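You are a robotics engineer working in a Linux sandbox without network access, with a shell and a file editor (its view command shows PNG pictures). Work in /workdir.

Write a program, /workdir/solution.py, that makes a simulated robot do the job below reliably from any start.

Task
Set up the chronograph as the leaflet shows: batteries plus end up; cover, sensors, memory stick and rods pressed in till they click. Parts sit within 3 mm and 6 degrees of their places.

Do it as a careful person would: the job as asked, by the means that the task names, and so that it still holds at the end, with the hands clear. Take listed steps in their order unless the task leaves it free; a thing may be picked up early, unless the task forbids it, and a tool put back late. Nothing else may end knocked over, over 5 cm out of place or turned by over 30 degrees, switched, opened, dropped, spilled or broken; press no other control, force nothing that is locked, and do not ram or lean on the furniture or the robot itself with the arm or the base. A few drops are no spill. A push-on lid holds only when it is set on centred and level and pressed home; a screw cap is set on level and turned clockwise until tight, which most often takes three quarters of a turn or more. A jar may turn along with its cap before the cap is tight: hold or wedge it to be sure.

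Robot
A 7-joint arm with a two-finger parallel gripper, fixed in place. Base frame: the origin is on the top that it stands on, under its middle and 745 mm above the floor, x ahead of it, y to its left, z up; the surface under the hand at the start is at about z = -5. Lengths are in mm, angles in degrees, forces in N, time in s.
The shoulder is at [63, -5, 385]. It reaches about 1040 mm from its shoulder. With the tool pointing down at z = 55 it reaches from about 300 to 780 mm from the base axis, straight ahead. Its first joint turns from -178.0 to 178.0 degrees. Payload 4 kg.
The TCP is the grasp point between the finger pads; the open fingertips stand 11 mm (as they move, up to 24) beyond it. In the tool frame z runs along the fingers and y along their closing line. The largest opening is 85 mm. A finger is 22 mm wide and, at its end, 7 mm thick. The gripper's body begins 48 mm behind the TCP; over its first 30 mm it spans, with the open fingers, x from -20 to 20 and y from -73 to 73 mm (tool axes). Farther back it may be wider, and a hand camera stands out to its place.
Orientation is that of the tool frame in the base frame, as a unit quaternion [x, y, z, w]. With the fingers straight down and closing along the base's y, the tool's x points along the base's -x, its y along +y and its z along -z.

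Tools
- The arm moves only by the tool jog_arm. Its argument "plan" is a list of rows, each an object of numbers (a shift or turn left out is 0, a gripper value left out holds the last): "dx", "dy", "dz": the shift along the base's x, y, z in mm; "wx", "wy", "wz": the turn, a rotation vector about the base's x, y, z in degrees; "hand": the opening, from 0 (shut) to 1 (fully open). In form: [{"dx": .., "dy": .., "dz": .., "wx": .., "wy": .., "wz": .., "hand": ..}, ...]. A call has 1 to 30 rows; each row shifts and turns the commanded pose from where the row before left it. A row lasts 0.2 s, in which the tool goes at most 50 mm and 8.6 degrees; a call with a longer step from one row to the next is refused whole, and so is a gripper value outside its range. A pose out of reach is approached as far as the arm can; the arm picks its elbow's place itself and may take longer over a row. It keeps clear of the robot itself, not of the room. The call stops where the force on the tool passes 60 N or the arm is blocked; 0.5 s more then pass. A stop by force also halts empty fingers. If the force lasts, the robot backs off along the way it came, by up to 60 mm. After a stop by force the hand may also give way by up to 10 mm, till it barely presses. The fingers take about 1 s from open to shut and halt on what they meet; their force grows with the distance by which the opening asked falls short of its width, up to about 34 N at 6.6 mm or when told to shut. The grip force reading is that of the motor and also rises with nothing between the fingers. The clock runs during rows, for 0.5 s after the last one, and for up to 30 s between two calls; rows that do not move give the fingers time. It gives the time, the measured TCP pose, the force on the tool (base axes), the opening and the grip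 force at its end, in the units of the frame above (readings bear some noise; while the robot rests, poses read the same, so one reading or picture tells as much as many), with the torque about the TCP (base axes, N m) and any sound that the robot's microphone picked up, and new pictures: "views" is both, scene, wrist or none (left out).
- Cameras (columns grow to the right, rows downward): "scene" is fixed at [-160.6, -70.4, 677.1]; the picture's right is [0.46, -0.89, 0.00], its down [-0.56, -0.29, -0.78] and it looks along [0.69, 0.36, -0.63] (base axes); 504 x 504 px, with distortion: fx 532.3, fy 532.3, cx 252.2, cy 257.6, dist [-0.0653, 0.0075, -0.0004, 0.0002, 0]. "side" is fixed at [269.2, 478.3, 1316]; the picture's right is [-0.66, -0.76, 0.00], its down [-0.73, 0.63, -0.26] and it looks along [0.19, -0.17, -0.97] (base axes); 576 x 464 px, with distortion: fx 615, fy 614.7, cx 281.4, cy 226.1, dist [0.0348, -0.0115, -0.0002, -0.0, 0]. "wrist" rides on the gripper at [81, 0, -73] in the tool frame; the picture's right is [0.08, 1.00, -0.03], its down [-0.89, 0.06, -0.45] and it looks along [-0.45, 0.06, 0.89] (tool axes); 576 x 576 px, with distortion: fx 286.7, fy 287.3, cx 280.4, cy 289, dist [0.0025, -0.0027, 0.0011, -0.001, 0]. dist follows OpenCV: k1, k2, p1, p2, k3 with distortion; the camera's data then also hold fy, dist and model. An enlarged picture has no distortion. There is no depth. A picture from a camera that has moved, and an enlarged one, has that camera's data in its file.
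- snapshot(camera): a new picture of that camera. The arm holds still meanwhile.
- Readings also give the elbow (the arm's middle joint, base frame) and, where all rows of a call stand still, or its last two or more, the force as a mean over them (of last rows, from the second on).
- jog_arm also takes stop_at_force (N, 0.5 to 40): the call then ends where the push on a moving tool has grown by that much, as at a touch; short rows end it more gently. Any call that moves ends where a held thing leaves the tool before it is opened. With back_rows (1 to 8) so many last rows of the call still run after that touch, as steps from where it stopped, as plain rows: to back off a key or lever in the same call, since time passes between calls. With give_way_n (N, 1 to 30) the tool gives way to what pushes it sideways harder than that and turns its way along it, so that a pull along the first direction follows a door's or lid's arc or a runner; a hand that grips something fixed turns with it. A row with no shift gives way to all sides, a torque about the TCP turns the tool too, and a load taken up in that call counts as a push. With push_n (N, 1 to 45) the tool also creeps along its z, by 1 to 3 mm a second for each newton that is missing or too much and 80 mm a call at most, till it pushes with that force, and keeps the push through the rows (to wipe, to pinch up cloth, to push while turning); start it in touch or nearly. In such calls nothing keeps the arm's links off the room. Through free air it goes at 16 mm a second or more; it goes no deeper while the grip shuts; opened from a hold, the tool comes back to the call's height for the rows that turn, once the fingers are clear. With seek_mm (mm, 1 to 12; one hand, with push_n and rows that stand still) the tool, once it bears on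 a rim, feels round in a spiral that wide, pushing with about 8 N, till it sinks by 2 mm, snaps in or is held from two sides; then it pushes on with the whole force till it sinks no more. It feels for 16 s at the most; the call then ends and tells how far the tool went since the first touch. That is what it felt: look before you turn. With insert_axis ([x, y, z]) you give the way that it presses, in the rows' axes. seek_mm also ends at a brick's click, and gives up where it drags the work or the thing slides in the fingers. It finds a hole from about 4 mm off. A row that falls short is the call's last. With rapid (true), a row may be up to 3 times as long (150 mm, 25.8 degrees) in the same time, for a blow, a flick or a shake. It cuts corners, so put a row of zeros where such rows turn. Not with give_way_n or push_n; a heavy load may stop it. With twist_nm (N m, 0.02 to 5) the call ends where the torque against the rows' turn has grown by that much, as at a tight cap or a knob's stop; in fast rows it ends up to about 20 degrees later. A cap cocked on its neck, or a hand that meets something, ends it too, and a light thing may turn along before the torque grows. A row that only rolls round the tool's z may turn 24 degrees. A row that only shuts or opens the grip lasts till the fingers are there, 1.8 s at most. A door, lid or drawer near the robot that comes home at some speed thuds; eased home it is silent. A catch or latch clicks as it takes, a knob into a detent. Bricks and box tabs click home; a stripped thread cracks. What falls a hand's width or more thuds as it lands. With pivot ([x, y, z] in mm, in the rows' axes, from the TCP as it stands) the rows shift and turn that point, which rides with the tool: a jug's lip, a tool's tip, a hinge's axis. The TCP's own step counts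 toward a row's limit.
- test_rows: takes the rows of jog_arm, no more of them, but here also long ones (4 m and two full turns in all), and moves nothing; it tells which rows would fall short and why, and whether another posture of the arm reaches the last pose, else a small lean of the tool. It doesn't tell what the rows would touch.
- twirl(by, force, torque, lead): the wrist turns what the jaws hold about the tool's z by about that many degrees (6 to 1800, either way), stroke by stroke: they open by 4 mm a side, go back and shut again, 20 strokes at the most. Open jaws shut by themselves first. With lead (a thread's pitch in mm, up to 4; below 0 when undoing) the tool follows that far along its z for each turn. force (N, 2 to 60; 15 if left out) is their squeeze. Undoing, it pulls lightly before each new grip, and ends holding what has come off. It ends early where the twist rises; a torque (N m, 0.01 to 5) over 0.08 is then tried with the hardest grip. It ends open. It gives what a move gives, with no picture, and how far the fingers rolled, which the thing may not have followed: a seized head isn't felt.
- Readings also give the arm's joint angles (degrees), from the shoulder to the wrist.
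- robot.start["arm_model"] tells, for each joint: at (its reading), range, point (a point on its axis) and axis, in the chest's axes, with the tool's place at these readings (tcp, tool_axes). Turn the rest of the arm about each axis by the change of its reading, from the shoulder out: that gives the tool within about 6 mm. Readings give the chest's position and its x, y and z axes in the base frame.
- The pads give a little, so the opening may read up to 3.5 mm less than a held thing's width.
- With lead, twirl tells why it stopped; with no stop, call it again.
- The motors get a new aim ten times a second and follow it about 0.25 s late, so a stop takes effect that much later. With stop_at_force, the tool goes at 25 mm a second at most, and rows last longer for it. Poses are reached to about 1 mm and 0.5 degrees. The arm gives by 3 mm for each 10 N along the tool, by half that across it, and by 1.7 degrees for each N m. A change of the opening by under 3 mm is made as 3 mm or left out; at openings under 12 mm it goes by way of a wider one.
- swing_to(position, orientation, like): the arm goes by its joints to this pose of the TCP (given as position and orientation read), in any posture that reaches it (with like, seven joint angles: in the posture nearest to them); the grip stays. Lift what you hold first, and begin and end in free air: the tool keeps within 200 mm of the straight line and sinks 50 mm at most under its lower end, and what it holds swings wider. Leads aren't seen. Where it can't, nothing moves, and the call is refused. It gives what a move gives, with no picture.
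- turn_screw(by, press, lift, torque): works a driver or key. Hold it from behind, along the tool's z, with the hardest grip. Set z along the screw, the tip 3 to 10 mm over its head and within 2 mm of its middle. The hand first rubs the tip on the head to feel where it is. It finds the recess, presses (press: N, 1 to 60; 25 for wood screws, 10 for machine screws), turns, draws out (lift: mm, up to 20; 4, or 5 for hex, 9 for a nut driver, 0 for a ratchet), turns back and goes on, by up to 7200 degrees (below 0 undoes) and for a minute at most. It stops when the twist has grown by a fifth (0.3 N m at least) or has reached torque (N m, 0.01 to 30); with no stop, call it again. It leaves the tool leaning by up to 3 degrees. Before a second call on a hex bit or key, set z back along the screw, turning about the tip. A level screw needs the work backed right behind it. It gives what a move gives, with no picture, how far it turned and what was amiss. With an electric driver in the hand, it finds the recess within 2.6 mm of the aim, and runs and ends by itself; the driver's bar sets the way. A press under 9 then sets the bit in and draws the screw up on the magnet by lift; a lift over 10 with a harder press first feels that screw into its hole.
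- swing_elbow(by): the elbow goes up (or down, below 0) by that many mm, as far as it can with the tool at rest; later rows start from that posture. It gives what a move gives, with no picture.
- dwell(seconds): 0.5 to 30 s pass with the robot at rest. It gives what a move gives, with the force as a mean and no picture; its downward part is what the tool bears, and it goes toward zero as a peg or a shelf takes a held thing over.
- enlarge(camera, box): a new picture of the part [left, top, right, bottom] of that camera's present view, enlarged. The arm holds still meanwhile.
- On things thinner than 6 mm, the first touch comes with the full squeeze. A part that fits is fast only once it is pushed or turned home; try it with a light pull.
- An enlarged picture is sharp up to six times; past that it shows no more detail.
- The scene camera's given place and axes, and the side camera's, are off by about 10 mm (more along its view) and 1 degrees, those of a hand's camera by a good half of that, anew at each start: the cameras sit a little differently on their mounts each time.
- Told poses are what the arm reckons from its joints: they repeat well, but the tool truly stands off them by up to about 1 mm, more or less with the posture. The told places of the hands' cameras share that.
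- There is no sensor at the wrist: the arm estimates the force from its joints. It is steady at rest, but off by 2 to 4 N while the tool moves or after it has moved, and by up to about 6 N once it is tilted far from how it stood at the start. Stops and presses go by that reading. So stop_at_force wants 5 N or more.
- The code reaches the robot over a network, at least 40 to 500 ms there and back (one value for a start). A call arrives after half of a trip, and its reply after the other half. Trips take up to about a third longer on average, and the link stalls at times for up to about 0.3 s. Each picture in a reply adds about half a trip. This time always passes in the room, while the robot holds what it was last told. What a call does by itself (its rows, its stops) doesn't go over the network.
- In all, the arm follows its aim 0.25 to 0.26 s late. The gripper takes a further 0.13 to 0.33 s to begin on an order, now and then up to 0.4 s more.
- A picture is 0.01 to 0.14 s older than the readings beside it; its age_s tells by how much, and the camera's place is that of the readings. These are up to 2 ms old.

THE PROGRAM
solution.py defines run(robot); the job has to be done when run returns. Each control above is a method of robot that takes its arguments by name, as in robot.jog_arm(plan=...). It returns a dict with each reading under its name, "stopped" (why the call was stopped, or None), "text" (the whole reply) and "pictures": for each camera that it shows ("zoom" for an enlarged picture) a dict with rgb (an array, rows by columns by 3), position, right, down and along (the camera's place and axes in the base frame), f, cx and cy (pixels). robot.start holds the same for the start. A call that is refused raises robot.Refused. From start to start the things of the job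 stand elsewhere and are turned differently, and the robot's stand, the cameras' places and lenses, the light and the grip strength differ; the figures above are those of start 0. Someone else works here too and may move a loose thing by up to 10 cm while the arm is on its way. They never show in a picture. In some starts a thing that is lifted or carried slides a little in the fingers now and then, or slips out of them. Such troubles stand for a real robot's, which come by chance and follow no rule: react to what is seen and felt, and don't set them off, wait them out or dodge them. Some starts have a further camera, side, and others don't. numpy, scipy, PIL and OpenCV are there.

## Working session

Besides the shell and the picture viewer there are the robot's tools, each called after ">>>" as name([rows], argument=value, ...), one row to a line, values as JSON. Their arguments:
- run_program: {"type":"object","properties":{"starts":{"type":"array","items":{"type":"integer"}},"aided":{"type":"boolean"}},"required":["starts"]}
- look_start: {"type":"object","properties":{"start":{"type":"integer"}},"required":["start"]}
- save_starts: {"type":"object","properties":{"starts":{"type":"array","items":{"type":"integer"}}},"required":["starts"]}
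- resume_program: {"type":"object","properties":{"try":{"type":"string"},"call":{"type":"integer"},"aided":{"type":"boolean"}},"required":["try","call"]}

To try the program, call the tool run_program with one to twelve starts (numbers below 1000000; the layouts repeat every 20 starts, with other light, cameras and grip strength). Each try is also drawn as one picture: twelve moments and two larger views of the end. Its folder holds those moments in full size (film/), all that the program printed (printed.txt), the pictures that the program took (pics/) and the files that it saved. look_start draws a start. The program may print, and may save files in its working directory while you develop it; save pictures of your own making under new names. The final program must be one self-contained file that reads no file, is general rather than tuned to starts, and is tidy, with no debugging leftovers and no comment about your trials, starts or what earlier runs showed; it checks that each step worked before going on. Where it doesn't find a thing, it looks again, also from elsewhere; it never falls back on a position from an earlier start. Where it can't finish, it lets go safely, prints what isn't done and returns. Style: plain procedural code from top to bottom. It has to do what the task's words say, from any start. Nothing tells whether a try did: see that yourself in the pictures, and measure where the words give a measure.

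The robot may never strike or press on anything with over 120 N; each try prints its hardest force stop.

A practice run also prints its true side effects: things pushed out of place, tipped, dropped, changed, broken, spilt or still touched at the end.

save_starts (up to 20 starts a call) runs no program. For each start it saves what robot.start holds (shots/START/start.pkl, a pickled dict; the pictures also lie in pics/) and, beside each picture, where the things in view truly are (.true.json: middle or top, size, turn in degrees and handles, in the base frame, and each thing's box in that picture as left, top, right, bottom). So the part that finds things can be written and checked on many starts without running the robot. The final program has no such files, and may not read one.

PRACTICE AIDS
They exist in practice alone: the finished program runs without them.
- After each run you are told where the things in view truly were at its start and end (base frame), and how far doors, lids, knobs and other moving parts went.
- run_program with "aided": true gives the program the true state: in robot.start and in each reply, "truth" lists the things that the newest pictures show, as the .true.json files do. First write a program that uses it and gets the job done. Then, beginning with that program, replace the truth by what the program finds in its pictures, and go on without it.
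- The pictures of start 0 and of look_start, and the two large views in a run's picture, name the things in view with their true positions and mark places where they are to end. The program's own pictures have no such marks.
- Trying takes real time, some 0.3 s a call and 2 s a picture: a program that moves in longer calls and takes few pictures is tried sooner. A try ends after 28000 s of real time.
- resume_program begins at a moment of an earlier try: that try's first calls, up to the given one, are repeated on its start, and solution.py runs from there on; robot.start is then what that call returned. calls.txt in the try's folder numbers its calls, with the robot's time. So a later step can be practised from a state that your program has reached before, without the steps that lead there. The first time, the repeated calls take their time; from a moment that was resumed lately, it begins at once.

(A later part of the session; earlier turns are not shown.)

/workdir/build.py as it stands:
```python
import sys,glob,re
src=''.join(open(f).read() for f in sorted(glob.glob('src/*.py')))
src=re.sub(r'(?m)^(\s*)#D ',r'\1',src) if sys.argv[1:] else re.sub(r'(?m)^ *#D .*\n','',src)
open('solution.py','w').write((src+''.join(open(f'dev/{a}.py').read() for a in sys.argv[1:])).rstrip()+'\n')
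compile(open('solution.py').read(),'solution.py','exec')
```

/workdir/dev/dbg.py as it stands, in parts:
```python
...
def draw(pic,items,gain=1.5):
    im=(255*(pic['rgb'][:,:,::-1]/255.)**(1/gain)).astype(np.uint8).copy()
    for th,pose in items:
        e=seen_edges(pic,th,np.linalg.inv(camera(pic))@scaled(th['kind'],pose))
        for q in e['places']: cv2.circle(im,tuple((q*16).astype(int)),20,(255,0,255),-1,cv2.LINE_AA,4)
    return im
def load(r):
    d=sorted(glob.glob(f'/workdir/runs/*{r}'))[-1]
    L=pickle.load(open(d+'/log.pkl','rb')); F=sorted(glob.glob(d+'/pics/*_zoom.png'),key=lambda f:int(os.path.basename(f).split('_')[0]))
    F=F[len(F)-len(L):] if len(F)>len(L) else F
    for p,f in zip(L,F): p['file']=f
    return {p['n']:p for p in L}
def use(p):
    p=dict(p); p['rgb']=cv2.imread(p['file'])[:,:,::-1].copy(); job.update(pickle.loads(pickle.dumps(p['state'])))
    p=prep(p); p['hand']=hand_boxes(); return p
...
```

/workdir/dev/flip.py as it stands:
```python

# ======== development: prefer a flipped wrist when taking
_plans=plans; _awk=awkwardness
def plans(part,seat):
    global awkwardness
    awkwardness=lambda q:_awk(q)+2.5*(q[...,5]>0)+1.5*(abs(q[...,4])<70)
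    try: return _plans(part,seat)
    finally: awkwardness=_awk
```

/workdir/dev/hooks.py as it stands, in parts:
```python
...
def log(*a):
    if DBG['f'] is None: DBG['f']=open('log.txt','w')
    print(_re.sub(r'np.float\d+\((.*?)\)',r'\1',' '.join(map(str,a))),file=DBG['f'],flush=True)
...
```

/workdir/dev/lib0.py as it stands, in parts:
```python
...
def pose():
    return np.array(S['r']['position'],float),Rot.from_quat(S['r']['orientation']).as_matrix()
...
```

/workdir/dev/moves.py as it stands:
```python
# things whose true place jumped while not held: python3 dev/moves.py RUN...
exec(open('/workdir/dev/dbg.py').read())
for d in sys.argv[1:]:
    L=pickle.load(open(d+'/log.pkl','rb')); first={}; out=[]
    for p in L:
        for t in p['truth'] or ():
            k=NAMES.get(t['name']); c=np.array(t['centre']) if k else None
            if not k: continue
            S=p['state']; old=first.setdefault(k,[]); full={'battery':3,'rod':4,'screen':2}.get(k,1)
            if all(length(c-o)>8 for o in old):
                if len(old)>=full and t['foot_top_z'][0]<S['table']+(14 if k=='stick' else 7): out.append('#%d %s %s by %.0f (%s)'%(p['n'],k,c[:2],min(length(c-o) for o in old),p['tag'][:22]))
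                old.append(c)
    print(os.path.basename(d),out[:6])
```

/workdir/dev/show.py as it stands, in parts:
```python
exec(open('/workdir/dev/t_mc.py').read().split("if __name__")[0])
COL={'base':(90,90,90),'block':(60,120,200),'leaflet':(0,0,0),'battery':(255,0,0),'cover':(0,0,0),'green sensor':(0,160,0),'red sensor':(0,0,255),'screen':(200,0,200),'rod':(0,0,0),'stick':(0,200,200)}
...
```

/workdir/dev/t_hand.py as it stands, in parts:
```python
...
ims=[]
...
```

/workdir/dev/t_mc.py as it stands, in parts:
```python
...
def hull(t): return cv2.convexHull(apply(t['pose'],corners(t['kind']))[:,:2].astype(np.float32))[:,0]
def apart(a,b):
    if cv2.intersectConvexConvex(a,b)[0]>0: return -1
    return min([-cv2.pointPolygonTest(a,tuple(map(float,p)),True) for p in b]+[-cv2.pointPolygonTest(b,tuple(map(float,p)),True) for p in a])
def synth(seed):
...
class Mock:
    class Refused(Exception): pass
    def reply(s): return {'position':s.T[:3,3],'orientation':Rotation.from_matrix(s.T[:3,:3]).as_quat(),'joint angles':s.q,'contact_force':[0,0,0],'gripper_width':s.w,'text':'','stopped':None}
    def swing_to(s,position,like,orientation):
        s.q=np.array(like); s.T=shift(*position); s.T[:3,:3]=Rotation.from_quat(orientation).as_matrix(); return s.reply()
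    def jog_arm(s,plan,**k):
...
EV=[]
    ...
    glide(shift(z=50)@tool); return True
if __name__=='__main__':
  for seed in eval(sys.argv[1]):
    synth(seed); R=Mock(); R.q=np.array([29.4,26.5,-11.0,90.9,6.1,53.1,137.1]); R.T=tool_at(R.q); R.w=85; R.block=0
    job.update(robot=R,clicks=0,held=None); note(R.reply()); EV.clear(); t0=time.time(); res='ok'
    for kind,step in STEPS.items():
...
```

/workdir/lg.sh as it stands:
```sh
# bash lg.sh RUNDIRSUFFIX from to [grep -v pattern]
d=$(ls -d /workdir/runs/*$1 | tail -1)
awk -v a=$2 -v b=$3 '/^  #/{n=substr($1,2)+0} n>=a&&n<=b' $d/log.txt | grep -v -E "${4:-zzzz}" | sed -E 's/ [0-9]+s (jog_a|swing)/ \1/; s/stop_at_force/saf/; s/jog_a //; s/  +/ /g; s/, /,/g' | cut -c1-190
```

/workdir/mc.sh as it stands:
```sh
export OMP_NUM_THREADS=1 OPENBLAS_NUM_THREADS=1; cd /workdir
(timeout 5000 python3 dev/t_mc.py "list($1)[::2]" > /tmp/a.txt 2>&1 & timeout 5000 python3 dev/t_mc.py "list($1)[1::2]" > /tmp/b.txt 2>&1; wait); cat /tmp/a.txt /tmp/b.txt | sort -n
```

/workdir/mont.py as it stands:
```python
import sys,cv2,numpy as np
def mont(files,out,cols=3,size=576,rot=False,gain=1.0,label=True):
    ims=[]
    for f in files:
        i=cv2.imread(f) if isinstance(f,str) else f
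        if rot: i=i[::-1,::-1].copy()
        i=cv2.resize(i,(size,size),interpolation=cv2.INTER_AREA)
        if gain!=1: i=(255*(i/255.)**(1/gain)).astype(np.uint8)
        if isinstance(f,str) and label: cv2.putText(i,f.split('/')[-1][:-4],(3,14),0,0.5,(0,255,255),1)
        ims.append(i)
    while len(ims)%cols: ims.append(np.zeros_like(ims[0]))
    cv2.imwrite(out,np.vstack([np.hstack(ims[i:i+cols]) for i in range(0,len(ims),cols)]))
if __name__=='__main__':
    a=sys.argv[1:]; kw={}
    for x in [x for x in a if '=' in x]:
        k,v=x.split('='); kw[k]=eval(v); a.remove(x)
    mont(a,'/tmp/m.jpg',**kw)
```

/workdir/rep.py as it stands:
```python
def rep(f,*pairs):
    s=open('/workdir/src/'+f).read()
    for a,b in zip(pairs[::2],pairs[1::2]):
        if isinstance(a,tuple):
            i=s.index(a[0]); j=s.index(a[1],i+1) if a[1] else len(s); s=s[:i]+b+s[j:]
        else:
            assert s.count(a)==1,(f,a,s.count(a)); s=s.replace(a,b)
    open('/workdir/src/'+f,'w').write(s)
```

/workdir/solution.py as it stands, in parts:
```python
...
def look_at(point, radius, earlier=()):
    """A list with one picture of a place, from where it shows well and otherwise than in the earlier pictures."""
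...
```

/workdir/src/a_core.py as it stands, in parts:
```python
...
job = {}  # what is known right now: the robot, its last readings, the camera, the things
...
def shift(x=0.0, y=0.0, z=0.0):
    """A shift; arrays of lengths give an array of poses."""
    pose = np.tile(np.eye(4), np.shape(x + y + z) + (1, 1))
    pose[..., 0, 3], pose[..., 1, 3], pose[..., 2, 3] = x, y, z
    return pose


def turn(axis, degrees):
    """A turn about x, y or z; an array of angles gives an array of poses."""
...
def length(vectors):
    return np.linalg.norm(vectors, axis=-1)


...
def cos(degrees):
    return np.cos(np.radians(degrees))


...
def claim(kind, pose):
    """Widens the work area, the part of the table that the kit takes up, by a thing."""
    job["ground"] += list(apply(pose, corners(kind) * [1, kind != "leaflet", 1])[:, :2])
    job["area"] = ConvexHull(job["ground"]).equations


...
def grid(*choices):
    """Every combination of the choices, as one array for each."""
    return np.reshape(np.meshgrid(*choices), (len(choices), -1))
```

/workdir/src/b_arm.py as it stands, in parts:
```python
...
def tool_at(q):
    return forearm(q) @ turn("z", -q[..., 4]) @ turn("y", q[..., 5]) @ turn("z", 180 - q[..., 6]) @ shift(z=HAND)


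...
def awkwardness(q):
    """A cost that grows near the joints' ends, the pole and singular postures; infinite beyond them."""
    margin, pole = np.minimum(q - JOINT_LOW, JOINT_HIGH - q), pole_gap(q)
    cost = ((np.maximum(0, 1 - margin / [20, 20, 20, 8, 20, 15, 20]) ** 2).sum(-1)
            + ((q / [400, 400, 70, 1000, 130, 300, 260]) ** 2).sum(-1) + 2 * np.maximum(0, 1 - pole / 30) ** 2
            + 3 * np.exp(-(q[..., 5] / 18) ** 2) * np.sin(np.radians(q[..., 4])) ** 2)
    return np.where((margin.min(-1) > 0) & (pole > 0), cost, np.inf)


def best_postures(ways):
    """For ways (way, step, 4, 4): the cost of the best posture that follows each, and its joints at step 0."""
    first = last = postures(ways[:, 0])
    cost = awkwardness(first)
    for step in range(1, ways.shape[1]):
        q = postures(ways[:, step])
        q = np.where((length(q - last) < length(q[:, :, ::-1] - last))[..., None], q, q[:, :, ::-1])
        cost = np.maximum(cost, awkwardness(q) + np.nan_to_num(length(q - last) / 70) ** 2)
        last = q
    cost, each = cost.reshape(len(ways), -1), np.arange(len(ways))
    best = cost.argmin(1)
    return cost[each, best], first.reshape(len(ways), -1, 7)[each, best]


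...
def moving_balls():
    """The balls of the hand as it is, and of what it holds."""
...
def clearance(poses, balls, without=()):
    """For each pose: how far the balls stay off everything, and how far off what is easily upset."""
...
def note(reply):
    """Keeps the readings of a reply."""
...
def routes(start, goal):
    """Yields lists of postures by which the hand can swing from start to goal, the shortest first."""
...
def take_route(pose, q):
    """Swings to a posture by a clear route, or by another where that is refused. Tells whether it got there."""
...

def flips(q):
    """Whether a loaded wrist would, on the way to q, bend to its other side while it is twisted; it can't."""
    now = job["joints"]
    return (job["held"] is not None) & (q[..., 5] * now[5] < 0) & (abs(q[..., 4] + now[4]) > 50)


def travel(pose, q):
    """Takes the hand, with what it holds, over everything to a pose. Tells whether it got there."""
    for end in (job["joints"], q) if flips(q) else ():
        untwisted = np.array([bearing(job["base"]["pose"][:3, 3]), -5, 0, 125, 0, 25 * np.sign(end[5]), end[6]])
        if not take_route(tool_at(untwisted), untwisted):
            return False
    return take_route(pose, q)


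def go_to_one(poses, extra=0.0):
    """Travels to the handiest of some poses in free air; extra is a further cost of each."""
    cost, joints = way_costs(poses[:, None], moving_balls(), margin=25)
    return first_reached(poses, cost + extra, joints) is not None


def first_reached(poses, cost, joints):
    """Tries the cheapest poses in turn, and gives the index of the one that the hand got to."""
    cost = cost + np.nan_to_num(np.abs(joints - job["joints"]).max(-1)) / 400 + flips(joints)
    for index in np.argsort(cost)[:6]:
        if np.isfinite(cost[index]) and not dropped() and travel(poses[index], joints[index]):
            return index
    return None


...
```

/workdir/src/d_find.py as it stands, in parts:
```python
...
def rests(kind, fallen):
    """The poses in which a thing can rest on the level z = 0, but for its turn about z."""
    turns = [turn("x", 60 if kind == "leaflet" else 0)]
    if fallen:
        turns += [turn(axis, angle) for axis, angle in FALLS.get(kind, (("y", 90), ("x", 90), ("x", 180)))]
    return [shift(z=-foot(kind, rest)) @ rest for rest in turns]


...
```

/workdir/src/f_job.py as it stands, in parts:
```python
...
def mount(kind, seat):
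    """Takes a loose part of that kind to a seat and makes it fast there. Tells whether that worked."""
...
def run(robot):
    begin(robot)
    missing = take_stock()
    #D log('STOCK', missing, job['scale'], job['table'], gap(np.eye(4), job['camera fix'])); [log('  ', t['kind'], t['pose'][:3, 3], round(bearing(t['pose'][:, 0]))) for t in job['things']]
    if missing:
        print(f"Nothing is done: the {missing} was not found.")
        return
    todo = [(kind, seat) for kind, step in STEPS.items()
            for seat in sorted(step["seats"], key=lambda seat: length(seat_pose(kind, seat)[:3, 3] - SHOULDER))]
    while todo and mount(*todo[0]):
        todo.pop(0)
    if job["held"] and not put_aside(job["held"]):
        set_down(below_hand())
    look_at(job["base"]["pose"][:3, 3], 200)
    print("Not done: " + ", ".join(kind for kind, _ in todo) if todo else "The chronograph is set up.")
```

```bash
cd /workdir && python3 - <<'E'
from rep import rep
rep('b_arm.py', ('def flips','def go_to_one'), '''def flips(q):
    """Whether a loaded wrist would, on the way to q, bend to its other side while it is twisted; it can't."""
    now = job["joints"]
    twist = now[4] + (q[..., 4] - now[4]) * abs(now[5]) / (abs(now[5]) + abs(q[..., 5]) + 1e-9)
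    return (job["held"] is not None) & (q[..., 5] * now[5] < 0) & (abs(twist) > 40)


def untwisted(q):
    """Two postures on a clear way to q between which the wrist bends to its other side untwisted, if any."""
    now = job["joints"]
    arms = grid(range(-90, 91, 15), (15, 28), (0,), (85, 105, 125), (0,), (20,), (now[6], q[6])).T
    pairs = np.stack([arms * [1, 1, 1, 1, 1, np.sign(end[5]), 1] for end in (now, q)], axis=1)
    room = clearance(tool_at(pairs), moving_balls())[0].min(1)
    cost = length(pairs - [now, q]).sum(1) - 3 * np.minimum(room, 70)
    for first, second in pairs[room > 25][np.argsort(cost[room > 25])][:24]:
        if all(list(islice(routes(a, b), 1)) for a, b in ((now, first), (first, second), (second, q))):
            return first, second
    return ()


def travel(pose, q):
    """Takes the hand, with what it holds, over everything to a pose. Tells whether it got there."""
    stops = untwisted(q) if flips(q) else ()
    return all(take_route(tool_at(stop), stop) for stop in stops) and take_route(pose, q)


''', ' / 400 + flips(joints)', ' / 400', '    cost = awkwardness(first)\n', '    cost = awkwardness(first) + flips(first)\n')
s=open('dev/t_mc.py').read()
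if 'FLIP' not in s:
    s=s.replace("        s.q=np.array(like);","        Q=np.linspace(s.q,like,80)\n        if job['held'] and np.any((abs(Q[:,5])<4)&((abs(cos(Q[:,4]))<.5)|(abs(Q[:,1])<7))): EV.append('REF'); raise s.Refused()\n        s.q=np.array(like);")
    s=s.replace("if __name__=='__main__':","if os.environ.get('FLIP'): exec(open('/workdir/dev/flip.py').read())\nif __name__=='__main__':")
    open('dev/t_mc.py','w').write(s)
E
time FLIP=1 timeout 560 bash mc.sh 'range(-39,-19)' | cut -c1-200
```

```text
real	9m20.008s
user	0m0.006s
sys	0m0.004s
```

```bash
cd /workdir && sleep 200; cat /tmp/a.txt /tmp/b.txt | cut -c1-200; ps aux | grep t_mc | head
```

```text
-39 ok REF no rod 22
-37 ok REF 23
-35 FAIL rod held [[248.0, -247.0], [306.0, -239.0], [364.0, -230.0]] bat8.4 REF no bat no rod putrod 64
-33 ok REF no rod no scr 27
-31 FAIL battery held [[450.0, -220.0]] no  REF no bat putbat 277
-29 ok red8.1 sti10.4 REF no rod 18
-27 ok REF no rod 20
-25 ok no gre putgre REF no rod 36
-38 ok REF no bat no red no sti putsti 51
-36 ok red8.6 21
-34 ok sti8.5 no rod putrod REF scr8.3 79
-32 ok REF no bat no rod scr9.0 28
-30 ok bat8.6 REF 17
-28 ok REF no rod 26
-26 ok REF no rod 32
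-24 FAIL battery held [[410.0, -144.0], [181.0, -418.0]] REF no bat putbat 26
-22 ok cov25.1 putcov REF no rod 29
-20 ok sti10.1 25
agent    10031  0.0  0.0   7696  3188 ?        S    08:35   0:00 timeout 5000 python3 dev/t_mc.py list(range(-39,-19))[::2]
agent    10055  0.0  0.0   4320  2644 ?        S    08:50   0:00 grep t_mc
```

```bash
cd /workdir && pkill -f t_mc; cat dev/t_fall.py | cut -c1-260
```

```text
# plans for fallen parts from logged states: RUN n kind ...
exec(open('/workdir/dev/dbg.py').read())
import time
for a in sys.argv[1:]:
    if ':' not in a: L=load(a); continue
    n,kind=a.split(':'); p=use(L[min(k for k in L if k>=int(n))])
    for part in [t for t in job['things'] if kind in t['kind'] and t['pose'][2,2]<.99]:
        seat=STEPS[part['kind']]['seats'][0]
        for step in range(4):
            t=time.time(); P=plans(part,seat)
            print(n,kind,part['pose'][:3,3].round(),'up',part['pose'][2,:3],len(P),[(round(float(q['cost']),1),'R' if q['rough'] else 'D' if q['direct'] else 'T',q['tool'][2,:3].round(2).tolist(),int(q['width'])) for q in P[:1]],'%.1fs'%(time.time()-t))
            if not P or P[0]['direct'] and P[0]['cost']<19: break
            job['held']=part; job['in hand']=np.linalg.inv(P[0]['tool'])@part['pose']; job['opening']=P[0]['width']
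            t=time.time(); S,later=free_spots(part,P[0]['frames'][0])
            c=way_costs(setting_ways(S@np.linalg.inv(job['in hand']),0),hand_balls(job['opening']+9),[part])[0]
            i=np.argmin(c+later); print('   aside',len(S),np.isfinite(c).sum(),c[i].round(1),later[i].round(1),'%.1fs'%(time.time()-t))
            part['pose']=S[i]; job['held']=None
```

```bash
cd /workdir && python3 - <<'E'
s=open('dev/t_mc.py').read()
if 'FALL' not in s:
    s=s.replace("    job.update(robot=R,clicks=0,held=None);","    job['held']=None\n    if os.environ.get('FALL'): tip(seed)\n    job.update(robot=R,clicks=0,held=None);")
    s=s.replace("if __name__=='__main__':",'''def tip(seed):
    r=np.random.default_rng(seed+1000+int(os.environ['FALL']))
    for kind in r.choice(['battery','cover','green sensor','stick','rod','red sensor'],2,replace=False):
        t=[t for t in job['things'] if t['kind']==kind][0]; others=[hull(o) for o in job['things'] if o is not t]+[np.float32([[-90,-128],[125,-128],[125,215],[-90,215]])]; p0=t['pose'][:2,3].copy()
        while True:
            p=p0+r.random()**2*(job['base']['pose'][:2,3]-p0)+r.normal(0,50,2); rs=rests(kind,True)[1:2 if kind=='rod' else 9]
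            t.update(pose=shift(*p,job['table'])@turn('z',r.uniform(0,360))@rs[r.integers(len(rs))],on=None,depth=0.)
            if all(apart(hull(t),h)>20 for h in others): break
        claim(kind,t['pose'])
if __name__=='__main__':''')
    open('dev/t_mc.py','w').write(s)
from rep import rep
rep('b_arm.py','''    return np.where((margin.min(-1) > 0) & (pole > 0), cost, np.inf)''','''    wrung = (q[..., 5] < 0) & (abs(q[..., 4]) > 80)
    return np.where((margin.min(-1) > 0) & (pole > 0) & ~wrung, cost, np.inf)''')
E
time FALL=1 timeout 570 bash mc.sh 'range(-39,-19)' | cut -c1-170
```

```text
-39 ok cov10.6 red24.5 putred red23.5 19
-38 ok bat18.1 putbat bat23.9 no bat cov11.9 23
-37 ok cov10.8 gre18.1 putgre gre23.8 21
-36 ok putrod bat26.4 putbat gre41.5 putgre gre23.9 23
-35 FAIL stick  [[405.0, -383.0]] cov24.2 putcov cov11.9 sti43.6 putsti sti39.5 60
-34 ok cov11.0 putrod gre40.8 putgre gre23.8 20
-33 ok gre25.0 putgre rod10.5 16
-32 ok cov43.4 putcov cov10.8 red23.9 putred 22
-31 ok cov23.0 putcov gre24.5 putgre red18.1 putred red24.0 27
-30 ok bat24.4 putbat bat23.7 cov23.5 putcov cov10.6 19
-29 ok bat19.0 putbat bat23.5 rod18.1 putrod rod9.0 18
-28 ok cov23.9 putcov cov10.7 putrod gre26.6 putgre gre25.1 25
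-27 ok putrod sti14.7 rod9.1 15
-26 ok putrod gre23.8 putgre gre24.0 rod9.0 21
-25 ok putcov bat24.9 putbat rod9.1 16
-24 ok cov32.0 putcov sti20.2 putsti sti9.7 rod20.5 putrod rod9.0 23
-23 FAIL stick  [[558.0, -287.0]] cov23.6 putcov cov10.9 gre24.8 putgre putrod sti38.9 putsti 53
-22 ok cov24.2 putcov gre18.1 putgre gre23.7 rod9.1 22
-21 ok cov23.6 putcov cov10.8 sti26.8 putsti sti8.7 19
-20 ok gre18.1 putgre gre24.2 red26.0 putred red39.9 red24.2 28
real	4m24.651s
user	8m6.658s
sys	0m1.887s
```

```bash
cd /workdir && cat > /tmp/st.py <<'E'
import sys; sys.argv=['x','[]']
__name__='m'
exec(open('/workdir/dev/t_mc.py').read())
_f=fetch
def fetch(part,seat):
    p=part['pose'].copy(); ok=_f(part,seat)
    if part['kind']=='stick': pl=job['plan']; print(p[:3,3].round(),'up',p[2,:3].round(1),ok,round(pl['cost'],1),'rough',pl['rough'],'w',round(pl['width']),'tool z in part',job['in hand'][2,:3].round(2),'tcp',np.linalg.inv(job['in hand'])[:3,3].round(),[f[:3,2].round() for f in pl['frames']])
    return ok
for seed in (-23,):
    synth(seed); R=Mock(); R.q=np.array([29.4,26.5,-11.0,90.9,6.1,53.1,137.1]); R.T=tool_at(R.q); R.w=85; R.block=0
    job['held']=None; tip(seed); job.update(robot=R,clicks=0,held=None); note(R.reply())
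    print(seed,mount('stick',(55,-30)))
E
FALL=1 python3 /tmp/st.py | cut -c1-220
```

```text
[ 649. -326.   18.] up [ 0.  0. -1.] True 38.9 rough False w 9 tool z in part [ 0.71 -0.    0.71] tcp [-12.   0. -27.] [array([-1.,  0.,  0.]), array([ 0., -0., -1.])]
[ 558. -287.   18.] up [ 0. -0. -1.] True 38.9 rough False w 9 tool z in part [ 0.71 -0.    0.71] tcp [-12.   0. -27.] [array([-1.,  0.,  0.]), array([ 0., -0., -1.])]
[ 558. -287.   18.] up [ 0. -0. -1.] True 38.9 rough False w 9 tool z in part [ 0.71 -0.    0.71] tcp [-12.   0. -27.] [array([-1.,  0.,  0.]), array([ 0., -0., -1.])]
[ 558. -287.   18.] up [ 0. -0. -1.] True 38.9 rough False w 9 tool z in part [ 0.71 -0.    0.71] tcp [-12.   0. -27.] [array([-1.,  0.,  0.]), array([ 0., -0., -1.])]
[ 558. -287.   18.] up [ 0. -0. -1.] True 38.9 rough False w 9 tool z in part [ 0.71 -0.    0.71] tcp [-12.   0. -27.] [array([-1.,  0.,  0.]), array([ 0., -0., -1.])]
[ 558. -287.   18.] up [ 0. -0. -1.] True 38.9 rough False w 9 tool z in part [ 0.71 -0.    0.71] tcp [-12.   0. -27.] [array([-1.,  0.,  0.]), array([ 0., -0., -1.])]
[ 558. -287.   18.] up [ 0. -0. -1.] True 38.9 rough False w 9 tool z in part [ 0.71 -0.    0.71] tcp [-12.   0. -27.] [array([-1.,  0.,  0.]), array([ 0., -0., -1.])]
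-23 False
```

```bash
cd /workdir && python3 - <<'E'
from rep import rep
rep('b_arm.py','''    """A cost that grows near the joints' ends, the pole and singular postures; infinite beyond them."""''','''    """A cost that grows near the joints' ends, the pole and singular postures; infinite beyond them, and where
    the wrist is both twisted and bent backward."""''')
rep('f_job.py','''    look_at(job["base"]["pose"][:3, 3], 200)
''','''    look_at(job["base"]["pose"][:3, 3], 200)  # this takes the hand well clear of the work
''')
E
python3 build.py && awk 'length>120' solution.py | wc -l && python3 - <<'E'
import ast,re
s=open('/workdir/solution.py').read(); t=ast.parse(s)
names=[n.name for n in t.body if isinstance(n,ast.FunctionDef)]+[x.id for n in t.body if isinstance(n,ast.Assign) for x in ast.walk(n) if isinstance(x,ast.Name) and isinstance(x.ctx,ast.Store)]
loads={x.id for x in ast.walk(t) if isinstance(x,ast.Name) and isinstance(x.ctx,ast.Load)}
print('unused globals',[n for n in names if n not in loads])
for f in t.body:
    if isinstance(f,ast.FunctionDef):
        st={x.id for x in ast.walk(f) if isinstance(x,ast.Name) and isinstance(x.ctx,ast.Store)}|{a.arg for a in f.args.args}
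        ld={x.id for x in ast.walk(f) if isinstance(x,ast.Name) and isinstance(x.ctx,ast.Load)}
        if st-ld-{'_'}: print(f.name,st-ld-{'_'})
import builtins
allst={x.id for x in ast.walk(t) if isinstance(x,ast.Name) and isinstance(x.ctx,ast.Store)}|{a.arg for x in ast.walk(t) if isinstance(x,ast.arguments) for a in x.args+([x.kwarg] if x.kwarg else [])}|{x.name for x in ast.walk(t) if isinstance(x,ast.FunctionDef)}
print('undefined',loads-allst-set(dir(builtins)))
print(len(s.splitlines()))
E
cp -r src old/src_v25; python3 build.py hooks drop
```

```text
0
unused globals ['run']
undefined {'np', 'ConvexHull', 'least_squares', 'choices', 'cv2', 'islice', 'Rotation'}
1686
```

>>> run_program(starts=[43,45], aided=true)

```text
start 43: the program ran to its end; ended at 5651 s after 2092 calls; force stops 0; side effects: cg rod2 was dropped, not set down; picture: runs/031_start43/film.png
truly, at the start (base frame, mm): chronograph base middle [381.0, 109.0, 16.0], turned -33.0 degrees; battery middle [513.0, -21.0, 21.0], turned 141.0 degrees; battery middle [720.0, -290.0, 21.0], turned -13.0 degrees; battery middle [585.0, -41.0, 21.0], turned -67.0 degrees; light screen middle [778.0, -250.0, 4.0], turned -111.0 degrees; light screen middle [445.0, -217.0, 4.0], turned -33.0 degrees; green sensor middle [776.0, 52.0, 11.0], turned 13.0 degrees; red sensor middle [597.0, -376.0, 11.0], turned -177.0 degrees; battery cover middle [422.0, -78.0, 12.0], turned -71.0 degrees; memory stick middle [658.0, -251.0, 30.0], turned 149.0 degrees; screen rod middle [615.0, -221.0, 70.0], turned -109.0 degrees; screen rod middle [645.0, -178.0, 70.0], turned 28.0 degrees; screen rod middle [675.0, -135.0, 70.0], turned -57.0 degrees; screen rod middle [705.0, -93.0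, 70.0], turned 106.0 degrees; chronograph leaflet middle [581.0, 197.0, 125.0], turned -31.0 degrees; reducer ring middle [211.0, 225.0, 6.0], turned -141.0 degrees
truly, at the end (base frame, mm): chronograph base middle [392.0, 124.0, 16.0], turned -38.0 degrees; battery middle [428.0, 123.0, 32.0], turned 104.0 degrees; battery middle [382.0, 158.0, 32.0], turned 39.0 degrees; battery middle [405.0, 140.0, 32.0], turned -118.0 degrees; light screen middle [306.0, 192.0, 138.0], turned -38.0 degrees; light screen middle [506.0, -144.0, 4.0], turned -90.0 degrees; green sensor middle [306.0, 191.0, 33.0], turned -38.0 degrees; red sensor middle [478.0, 57.0, 33.0], turned 142.0 degrees; battery cover middle [405.0, 140.0, 46.0], turned -38.0 degrees; memory stick middle [416.0, 69.0, 42.0], turned 142.0 degrees; screen rod middle [328.0, 219.0, 78.0], turned -20.0 degrees; screen rod middle [366.0, 218.0, 4.0], turned -132.0 degrees; screen rod middle [533.0, 141.0, 55.0], turned -30.0 degrees; screen rod middle [284.0, 162.0, 78.0], turned -74.0 degrees; chronograph leaflet middle [584.0, 200.0, 125.0], turned -32.0 degrees; reducer ring middle [211.0, 225.0, 6.0], turned -141.0 degrees
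truly, parts that move: blind slat turns from -2 (shut) to 82 (open) degrees: 0 at the start, 0 to 0 on the way, 0 at the end
failed rod
failed rod
failed screen
The chronograph is set up.

start 45: the program ran to its end; ended at 1786 s after 822 calls; force stops 0; side effects: none; picture: runs/031_start45/film.png
truly, at the start (base frame, mm): chronograph base middle [137.0, 294.0, 20.0], turned 11.0 degrees; battery middle [392.0, 457.0, 25.0], turned 150.0 degrees; battery middle [658.0, 327.0, 25.0], turned 60.0 degrees; battery middle [406.0, 510.0, 25.0], turned 79.0 degrees; light screen middle [360.0, 324.0, 5.0], turned -18.0 degrees; light screen middle [711.0, 195.0, 5.0], turned -53.0 degrees; green sensor middle [613.0, 503.0, 14.0], turned 67.0 degrees; red sensor middle [329.0, 445.0, 14.0], turned -153.0 degrees; battery cover middle [83.0, 389.0, 14.0], turned 15.0 degrees; memory stick middle [583.0, 257.0, 35.0], turned -170.0 degrees; screen rod middle [524.0, 247.0, 80.0], turned 82.0 degrees; screen rod middle [514.0, 305.0, 80.0], turned -142.0 degrees; screen rod middle [504.0, 363.0, 80.0], turned -73.0 degrees; screen rod middle [495.0, 421.0, 80.0], turned -44.0 degrees; blind slat middle [871.0, -10.0, 388.0], turned to 0.0 degrees (shut -2.0, open 82.0); chronograph parts block middle [539.0, 339.0, 10.0], turned 10.0 degrees
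truly, at the end (base frame, mm): chronograph base middle [137.0, 294.0, 20.0], turned 11.0 degrees; battery middle [164.0, 323.0, 37.0], turned 86.0 degrees; battery middle [101.0, 311.0, 37.0], turned -67.0 degrees; battery middle [133.0, 317.0, 37.0], turned -113.0 degrees; light screen middle [259.0, 319.0, 157.0], turned 11.0 degrees; light screen middle [15.0, 271.0, 157.0], turned 11.0 degrees; green sensor middle [16.0, 270.0, 38.0], turned -169.0 degrees; red sensor middle [258.0, 318.0, 38.0], turned -169.0 degrees; battery cover middle [133.0, 317.0, 53.0], turned 11.0 degrees; memory stick middle [201.0, 274.0, 49.0], turned -169.0 degrees; screen rod middle [8.0, 310.0, 89.0], turned 158.0 degrees; screen rod middle [24.0, 230.0, 89.0], turned -109.0 degrees; screen rod middle [266.0, 278.0, 89.0], turned -90.0 degrees; screen rod middle [250.0, 358.0, 89.0], turned -8.0 degrees; chronograph leaflet middle [236.0, 594.0, 127.0], turned 12.0 degrees; reducer ring middle [-79.0, 336.0, 7.0], turned -84.0 degrees
truly, parts that move: blind slat turns from -2 (shut) to 82 (open) degrees: 0 at the start, 0 to 0 on the way, 0 at the end
The chronograph is set up.
```

```bash
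cd /workdir && bash sd.sh 031 700; python3 dev/moves.py runs/031_start43 | cut -c1-200 | grep -i "base\|leaf" | head
```

```text
--- 031_start43: The chronograph is set up.
|bat#106(2.0) .45 !DROP battery [537 28 82 ] L#125.47 up(0,0,1)f0 |bat#125(2.0) .41 P2 .5 OK
|cov#182(2.0) .66 !DROP cover [425 19 87] L#201.17 up(0,0,1)f34 L#207.23 up(0.1,0.1,1)f12 L#215.54 up(0,1,0)f0 |cov#215(24.3) .63 !put_aside 48 L#237.54 up(-1,0,0)f0 |cov#237(10.6) .63 s P18 OK
|gre#275(23.8) .41 !put_aside 48 L#298.49 up(0,0,1)f0 |gre#298(1.9) .48 P32 OK
|sti#369(3.1) .46 !DROP stick [506 14 115] L#397.31 up(-0.1,1,-0.1)f-3 L#403.36 up(-0.1,1,-0.1)f0 |sti#403(27.6) .26 L#412.3 up(0,1,0)f0 |sti#412(27.9) .4 #419 STOP the held thing left the tool !grasp failed L#427.37 up(0,1,0)f0 L#433.4 up(0,1,0)f0 |sti#433(10.2) .41 [ref6 nor2] !put_aside 48 L#460.42 up(0,0,1)f0 |sti#460(1.8) .48 s OK
|rod#485(2.3) .36 !DROP rod [275 136 188] L#512.13 L#520.06 L#526.07 L#532.07 L#556.52 up(-1,0,0)f0 |rod#556(21.2) .48 #565 STOP the held thing left the tool L#571.5 up(-1,0,0)f0 |rod#571(21.1) .45 !put_aside 48 L#591.41 up(-1,0,0)f0 |rod#591(9.4) .42 [ref4 nor1] !insert faile !insert faile !insert faile !insert faile !put_aside 48 L#655.48 up(-1,0,0)f0 L#661.42 up(-1,0,0)f0 |rod#661(10.7) .56 s !insert faile !insert faile !insert faile !insert faile !put_aside 48 L#738.42 up(-1,0,0)f0 L#744.45 up(-1,0,0)f0 |rod#744(18.1) .57 !put_aside 48 L#765.48 up(-1,0,0)f0 |rod#765(9.2) .51 P25 OK
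|rod#807(1.7) .36 !DROP rod [535 134 177] L#832.1 L#840.11 L#847.12 L#853.09 L#877.06 L#883.11 L#889.09 L#922.0 L#928.07 L#935.12 L#966.09 L#972.1 L#978.09 |rod#978(1.7) .34 !DROP rod [398 203 148] L#1004.14 L#1012.22 up(-0.9,0,-0.3)f0 L#1018.17 up(-0.9,0,-0.3)f0 L#1024.17 up(-0.9,0,-0.3)f0 L#1030.24 up(-0.9,0,-0.3)f0 L#1036.21 up(-0.9,0,-0.3)f0 L#1060.14 L#1066.16 up(-0.9,0,-0.3)f0 L#1072.14 L#1105.09 L#1111.16 up(-0.9,0,-0.3)f0 L#1117.1 L#1149.08 L#1155.09 L#1161.09 |rod#1161(1.7) .3 !DROP rod [550 57 144 ] L#1186.31 up(0,0,1)f0 |rod#1186(1.7) .38 P21 OK
|rod#1219(1.6) .0 L#1228.06 L#1236.13 L#1242.09 L#1248.11 L#1272.1 L#1278.07 L#1284.11 L#1316.18 up(-0.9,0,-0.3)f0 L#1322.08 L#1328.08 L#1360.1 L#1366.07 L#1372.06 |rod#1372(1.6) .0 L#1381.05 L#1389.12 L#1395.09 L#1401.1 L#1425.08 L#1431.09 L#1437.06 L#1468.31 up(-1,0,-0.2)f0 |rod#1468() L#1474.3 up(-1,0,-0.2)f0 |rod#1474() L#1480.33 up(-1,0,-0.1)f1 |rod#1480() L#1486.17 up(-0.9,0,-0.3)f0 L#1495.06 L#1501.19 up(-0.9,0,0.3)f0 L#1507.19 up(-0.9,0,-0.3)f0 L#1513.26 up(-0.9,0,-0.3)f0 L#1519.28 up(-1,0,-0.2)f1 |rod#1519() L#1525.29 up(-1,0,-0.2)f0 !MOUNT FAILED
!MOUNT FAILED
|scr#1525(3.3) .62 !DROP screen [ 758 -244 81] L#1547.61 up(0,0,1)f0 L#1553.61 up(0,0,1)f0 |scr#1553(2.8) .55 P0 .5 OK
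|scr#1584(1.8) .63 !insert faile !insert faile !insert faile !insert faile !put_aside 48 L#1646.64 up(0,0,1)f0 |scr#1646(1.7) .64 !insert faile !insert faile !insert faile !insert faile !put_aside 48 L#1708.63 up(0,0,1)f0 |scr#1708(1.7) .59 !insert faile !insert faile !insert faile !insert faile !put_aside 48 L#1770.64 up(0,0,1)f0 |scr#1770(1.7) .63 !insert faile !insert faile !insert faile !insert faile !put_aside 48 L#1832.63 up(0,0,1)f0 |scr#1832(1.7) .64 !insert faile !insert faile !insert faile !insert faile !put_aside 48 L#1894.62 up(0,0,1)f0 |scr#1894(1.7) .61 !insert faile !insert faile !insert faile !insert faile !put_aside 48 L#1956.61 up(0,0,1)f0 |scr#1956(1.7) .62 !insert faile !
|bat(1.7) .44 P1 .46 |bat(2.0) .47 P0 .49 |red(1.7) .49 P26 real 4465 cpu 872
--- 031_start45: The chronograph is set up.
|bat#61(1.7) .36 !DROP battery [391 450 186] L#83.43 up(-1,0,0)f0 L#89.46 up(-1,0,0)f0 |bat#89(20.8) .35 !put_aside 48 L#111.34 up(-1,0,0)f0 |bat#111(23.4) .33 !put_aside 48 L#142.46 up(0,0,1)f0 |bat#142(1.7) .39 P0 .46 OK
|bat#172(1.8) .33 !DROP battery [404 509 72] L#191.38 up(-1,0,0)f0 L#197.37 up(-1,0,0)f0 |rod#197(1.9) .38 !put_aside 48 !DROP rod [495 354 165] !put_aside 48 L#221.38 up(0,0,1)f26 |rod#221(1.9) .4 !put_aside 48 L#244.4 up(0,0,1)f0 |rod#244(1.9) .45 !put_aside 48 !DROP rod [442 292 125] !put_aside 48 #257 STOP the held thing left the tool L#269.38 up(0,0,1)f-0 |bat#269(1.8) .32 L#278.5 up(0,0,1)f0 |bat#278(1.8) .33 !put_aside 48 L#300.55 up(0,0,1)f0 |bat#300(40.5) .38 !put_aside 48 !put_aside 48 L#326.42 up(-1,0,0)f0 |bat#326(23.7) .38 !put_aside 48 L#353.42 up(0,0,1)f0 |bat#353(1.8) .39 P1 .49 OK
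|cov#411(3.2) .01 L#420.53 up(0,0,1)f0 L#426.52 up(0,0,1)f0 |cov#426(2.9) .56 P24 OK
|gre#459(3.4) .51 !DROP green sensor [ 89 427 2 L#479.54 up(0,0,1)f0 L#485.55 up(0,0,1)f0 |gre#485(3.5) .59 P32 OK
|sti#553(2.8) .52 !DROP stick [596 262 146] L#579.36 up(-1,0,0)f0 L#585.51 up(-1,0,0)f0 |sti#585(15.4) .56 P7 OK
|bat(1.8) .41 P0 .48 |red(1.7) .58 P32 |rod(3.2) .44 P27 |rod(2.3) .39 P30 |rod(1.7) .35 P31 |rod(1.7) .39 P34 |scr(2.7) .6 P1 .63 |scr(1.7) .66 P1 .54 real 1362 cpu 158
```

View /workdir/runs/031_start43/film.png

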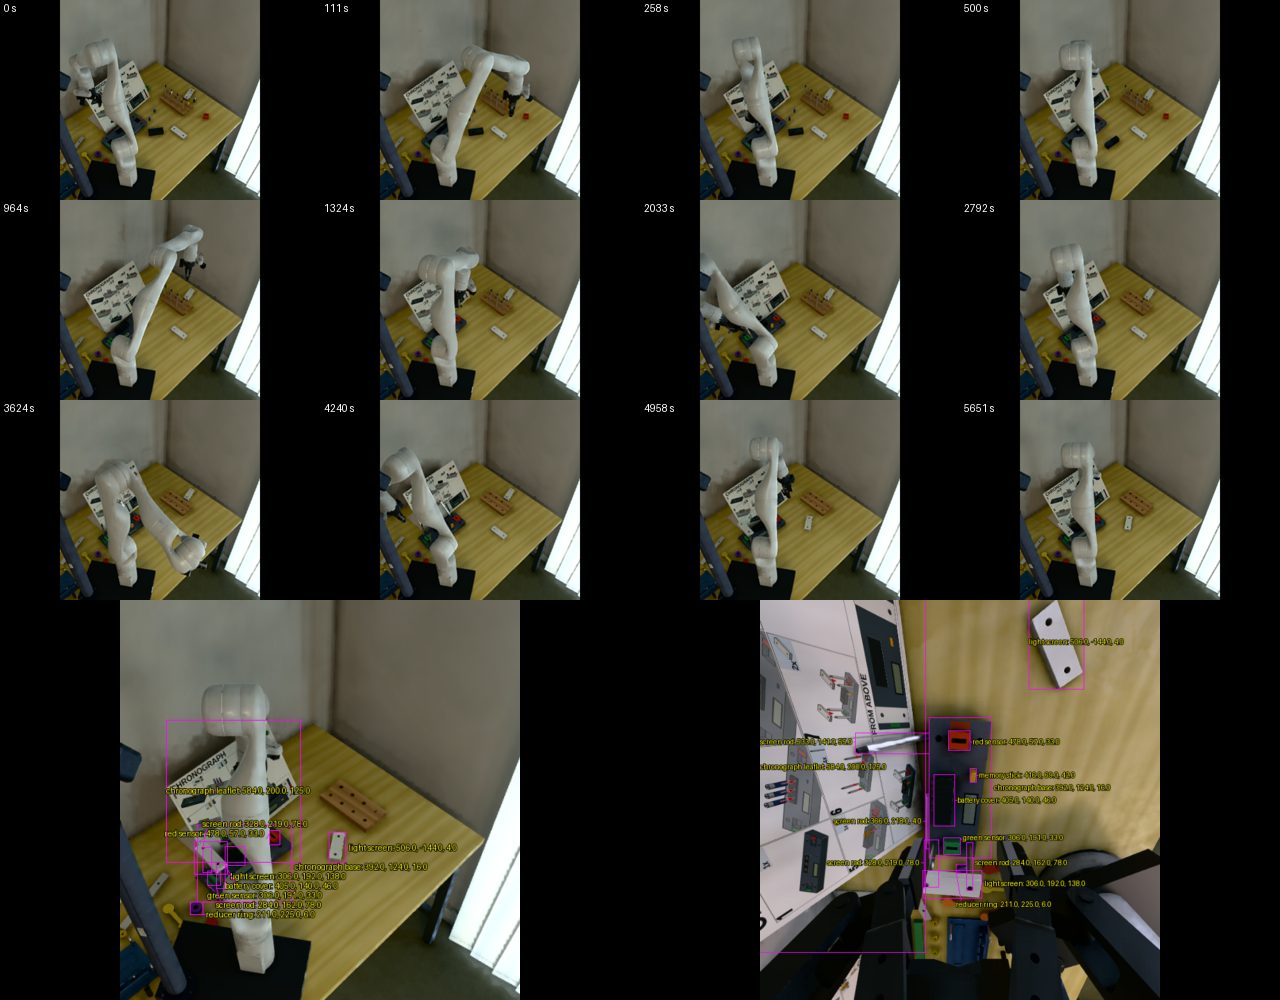

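```bash
cd /workdir && for r in 030_start43 031_start43; do python3 - $r <<'E'
import pickle,sys
L=pickle.load(open('/workdir/runs/'+sys.argv[1]+'/log.pkl','rb')); last={}
for p in L:
    for t in p['truth']:
        if t['name'] in('chronograph base','chronograph leaflet'):
            k=(t['centre'],t['yaw'])
            if last.get(t['name'])!=k: print(sys.argv[1],p['n'],t['name'][12:],k)
            last[t['name']]=k
E
done; bash lg.sh 031_start43 591 622 'pic|creep' | cut -c1-170
```

```text
030_start43 3 base ([381.0, 109.0, 16.0], -33.0)
030_start43 7 leaflet ([581.0, 197.0, 125.0], -31.0)
030_start43 210 base ([375.0, 108.0, 16.0], -33.0)
030_start43 474 base ([375.0, 109.0, 16.0], -32.0)
031_start43 3 base ([381.0, 109.0, 16.0], -33.0)
031_start43 7 leaflet ([581.0, 197.0, 125.0], -31.0)
031_start43 279 base ([381.0, 106.0, 16.0], -32.0)
031_start43 338 base ([381.0, 107.0, 16.0], -32.0)
031_start43 374 base ([382.0, 107.0, 16.0], -32.0)
031_start43 423 base ([383.0, 109.0, 16.0], -31.0)
031_start43 587 base ([384.0, 111.0, 16.0], -32.0)
031_start43 714 base ([384.0, 112.0, 16.0], -32.0)
031_start43 728 base ([384.0, 111.0, 16.0], -32.0)
031_start43 778 base ([393.0, 125.0, 16.0], -38.0)
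031_start43 994 base ([392.0, 124.0, 16.0], -38.0)
031_start43 998 leaflet ([584.0, 199.0, 125.0], -32.0)
031_start43 1222 leaflet ([584.0, 200.0, 125.0], -32.0)
lie_of rod 0.41 [351.31 -82.45 3.11] up [-1. 0. 0.] foot 0.0
== fetch rod (-115,-38) [9.4,10.5,10.7]
 #592 d=[0,0,0] -> [274.3,-181.5,247.9] F [0.4,-0.6,0.6] w 23.9
 #593 swing -> [351.3,-4.1,69.5] F [1.1,-0.7,-1.0] w 23.9 q [ 59 64 32 122 13 29 -139]
close_look rod 0.42 [-0.91 -0.99 0. 0. 0. 0.11]
 #595 saf=12 d=[-1.3,-30.8,-29.7] -> [350.7,-34.5,40.3] F [0.4,1.9,-2.3] w 23.9
 #596 saf=12 d=[-0.4,-11.8,-12.2] -> [350.8,-46.0,27.4] F [1.0,0.1,-1.8] w 24.4
 #597 saf=12 d=[-0.5,-4.6,-3.5] -> [349.6,-51.0,23.8] F [0.2,2.7,-3.7] w 24.4
 #598 d=[0,0,0] -> [349.6,-50.9,23.7] F [-1.1,2.5,-3.7] w 11.2
 #599 saf=35 d=[0.0,0.0,8.0] -> [349.4,-50.6,32.2] F [-0.2,1.3,-2.1] w 11.2
 #600 d=[-0.3,28.1,28.5] -> [349.5,-22.1,60.5] F [-1.6,-1.2,-1.8] w 11.2
 first 0.5 [ 0.05 0.18 0.04 -0.04 0.16 0.45 -0.43 -0.09]
in_hand rod 0.75 [-10.7 -0.91 11.57 0.13 -6.89 -0.48] 24.2
 #602 swing -> [349.3,-22.1,100.1] F [-0.7,1.8,-3.2] w 11.2 q [ 57 58 32 126 21 29 -144]
 REFUSED swing_to it found no way there; nothing moved [ 8.18 38.96 0. 104.28 -15.56 73.25 -15.58] [323.14 119.14 217.67]
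 #603 swing -> [349.3,14.1,117.8] F [1.4,0.0,-3.5] w 11.2 q [ 61 55 31 122 17 36 -142]
 REFUSED swing_to it found no way there; nothing moved [ 8.18 43.64 0. 105.27 -16.1 67.8 -13.94] [323.14 119.14 177.67]
 REFUSED swing_to it found no way there; nothing moved [ 5.59 31.09 0. 115.15 -14.16 70.73 -13.25] [265.16 92.89 241.31]
!! no route [ 60.8 55. 31.1 122.1 17.4 36.5 -142. ] [ 8.18 43.64 0. 105.27 -16.1 67.8 -13.94]
 REFUSED swing_to it found no way there; nothing moved [ 0.76 41.5 0. 111.41 -21.72 62.83 -16.35] [317.3 106.35 177.67]
 #604 swing -> [347.5,87.4,196.3] F [1.2,-0.6,-2.8] w 11.2 q [ -2 41 0 105 -19 69 -18]
 #605 swing -> [317.0,106.0,177.4] F [-0.3,0.2,-1.2] w 11.2 q [ 1 42 0 112 -22 63 -16]
 first 0.5 [ 0.01 0.24 -0.01 -0.11 0.05 0.95 0.24 1.05]
in_hand rod 0.91 [ 3.54 0.97 -5.55 -0.42 12.06 1.29] 21.4
base 0.79 [ 1.43 0.51 0. 0. 0. -1.39]
 #609 saf=12 d=[-16.0,14.4,-35.5] -> [301.3,120.5,142.7] F [1.0,3.2,-3.2] w 11.2
 #610 saf=12 d=[-0.2,-0.1,-6.8] -> [301.6,120.4,135.9] F [0.2,2.9,-3.0] w 11.2
 #611 saf=12 d=[-0.5,0.0,-4.0] -> [301.1,120.2,131.7] F [1.7,1.7,-1.4] w 11.2
 #612 saf=7 d=[0.0,0.2,-32.6] -> [300.8,120.5,122.7] F [1.5,1.1,-3.5] w 11.2 stopped in row 9: touch
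touch [-0.31 0.06 15.59 -0.1 -0.17 -0.28]
 #613 push_n=15 d=[0.0,0.0,0.0] -> [300.8,120.9,122.2] F [1.5,0.1,12.6] w 11.2
push [-0.31 0.46 15.09 0.23 0.43 0.08]
 #614 d=[0.0,0.0,5.4] -> [300.2,121.1,121.9] F [0.6,2.2,0.4] w 11.2
!! insert failed
 #615 d=[0.0,0.0,20.0] -> [300.9,121.1,140.6] F [-0.6,-0.3,-1.8] w 11.2
 #616 d=[22.6,-14.6,22.3] -> [323.8,105.7,163.6] F [-0.7,0.6,-1.9] w 11.2
 #617 swing -> [313.6,94.0,163.8] F [-0.8,0.8,-0.4] w 11.2 q [-12 50 0 112 -30 66 -11]
 first 0.64 [ 0.02 -0.2 0. 0.01 0.04 -0.2 3.16 -0.01]
in_hand rod 0.74 [-6.49 -0.75 1.83 0.13 -3.1 -0.58] 10.4
base 0.74 [-0.33 -0.37 0. 0. 0. 0.05]
 #621 saf=12 d=[-15.7,15.3,-23.6] -> [298.5,109.1,140.2] F [1.0,0.5,-2.9] w 11.2
 #622 saf=12 d=[-0.8,0.9,-6.1] -> [297.8,110.4,134.4] F [-0.3,0.0,-2.9] w 11.2
```

```bash
cd /workdir && cat dev/t_hand.py | cut -c1-250; bash lg.sh 031_start43 768 781 'pic|creep' | cut -c1-170; python3 - <<'E'
exec(open('/workdir/dev/dbg.py').read())
L=load('031_start43'); ims=[]
for n in sorted(L):
    p=L[n]
    if 595<n<800 and p['tag'].startswith('check_in_hand'):
        q=use(p); b=job['tool']@job['in hand']; T=[t for t in p['truth'] if t['name']=='screen rod']
        t=min(T,key=lambda t:length(t['centre']-b[:3,3]),default=None)
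        print(n,b[:3,3].round(),round(np.degrees(np.arccos(b[2,2]))),t and (t['centre'],t['tilt']))
        if n in(601,606,618,775,778) or len(ims)<6 and n>660: ims.append(draw(q,[(job['held'],b)]))
cv2.imwrite('/tmp/m.jpg',np.vstack([np.hstack([cv2.resize(i,(420,420)) for i in ims[k:k+3]]) for k in (0,3)]))
E
```

```text
exec(open('/workdir/dev/dbg.py').read())
ims=[]
for p,T in pickle.load(open(glob.glob('runs/013*/hand.pkl')[0],'rb')):
    im=(255*(p['rgb'][:,:,::-1]/255.)**.55).astype(np.uint8).copy(); B=hand_balls(50); P=apply(np.linalg.inv(told_camera(p))@T,B[:,:3])
    for q,b,d in zip(pixels(p,P),B,P[:,2]): cv2.circle(im,tuple(q.astype(int)),int(b[3]*p['f']/d),(255,0,255),1,cv2.LINE_AA)
    ims.append(im)
mont(ims,'/tmp/m.jpg',cols=3,size=480,gain=1)
close_look rod 0.51 [ 0.07 -1.17 -0. 0. 0. 0.4 ]
 #769 saf=12 d=[-14.4,25.0,-29.7] -> [380.2,-129.3,40.5] F [-0.5,1.0,0.8] w 24.4
 #770 saf=12 d=[-6.0,10.4,-12.4] -> [373.8,-118.2,27.1] F [-0.1,-1.0,0.1] w 24.4
 #771 saf=12 d=[-1.7,3.0,-3.2] -> [372.3,-114.9,24.4] F [-0.7,0.1,0.6] w 24.4
 #772 d=[0,0,0] -> [372.3,-115.0,24.4] F [-0.5,0.1,0.6] w 11.2
 #773 saf=35 d=[0.0,0.0,8.0] -> [371.5,-115.0,32.0] F [-1.3,2.3,-2.5] w 11.2
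 #774 d=[14.1,-24.5,28.3] -> [386.1,-140.3,61.1] F [1.2,1.1,-2.5] w 11.2
 first 0.78 [ 0.02 0.33 0.02 0.04 0.14 -0.45 -0.5 0.34]
in_hand rod 0.78 [ 0.38 0.33 -0.33 0.04 0.14 -0.45] 0.9
 #776 swing -> [262.8,185.8,210.2] F [0.1,0.0,-4.0] w 11.2 q [ 67 41 -2 110 26 71 16]
 #777 swing -> [263.3,185.6,170.5] F [1.3,2.1,-1.4] w 11.2 q [ 68 46 -2 111 27 66 13]
 first 0.34 [-0. 0.21 0. 0.01 0. -0.07 -0.03 0.3 ]
in_hand rod 0.91 [ -4.74 0.54 1.82 0.03 -10.39 -0.1 ] 17.6
base 0.08 [ 0.45 1.02 0. 0. 0. -0.03]
!! find_again base
 #781 swing -> [283.4,103.7,308.6] F [0.2,0.4,-0.3] w 11.2 q [ 27 -1 2 128 0 53 -25]
601 [350. -54.  39.] 90 ([349.0, -55.0, 40.0], 90)
606 [290. 124. 140.] 1 ([301.0, 116.0, 142.0], 3)
618 [292. 119. 135.] 0 ([297.0, 113.0, 131.0], 8)<stdin>:8: RuntimeWarning: invalid value encountered in arccos
Traceback (most recent call last):
  File "<stdin>", line 8, in <module>
ValueError: cannot convert float NaN to integer
```

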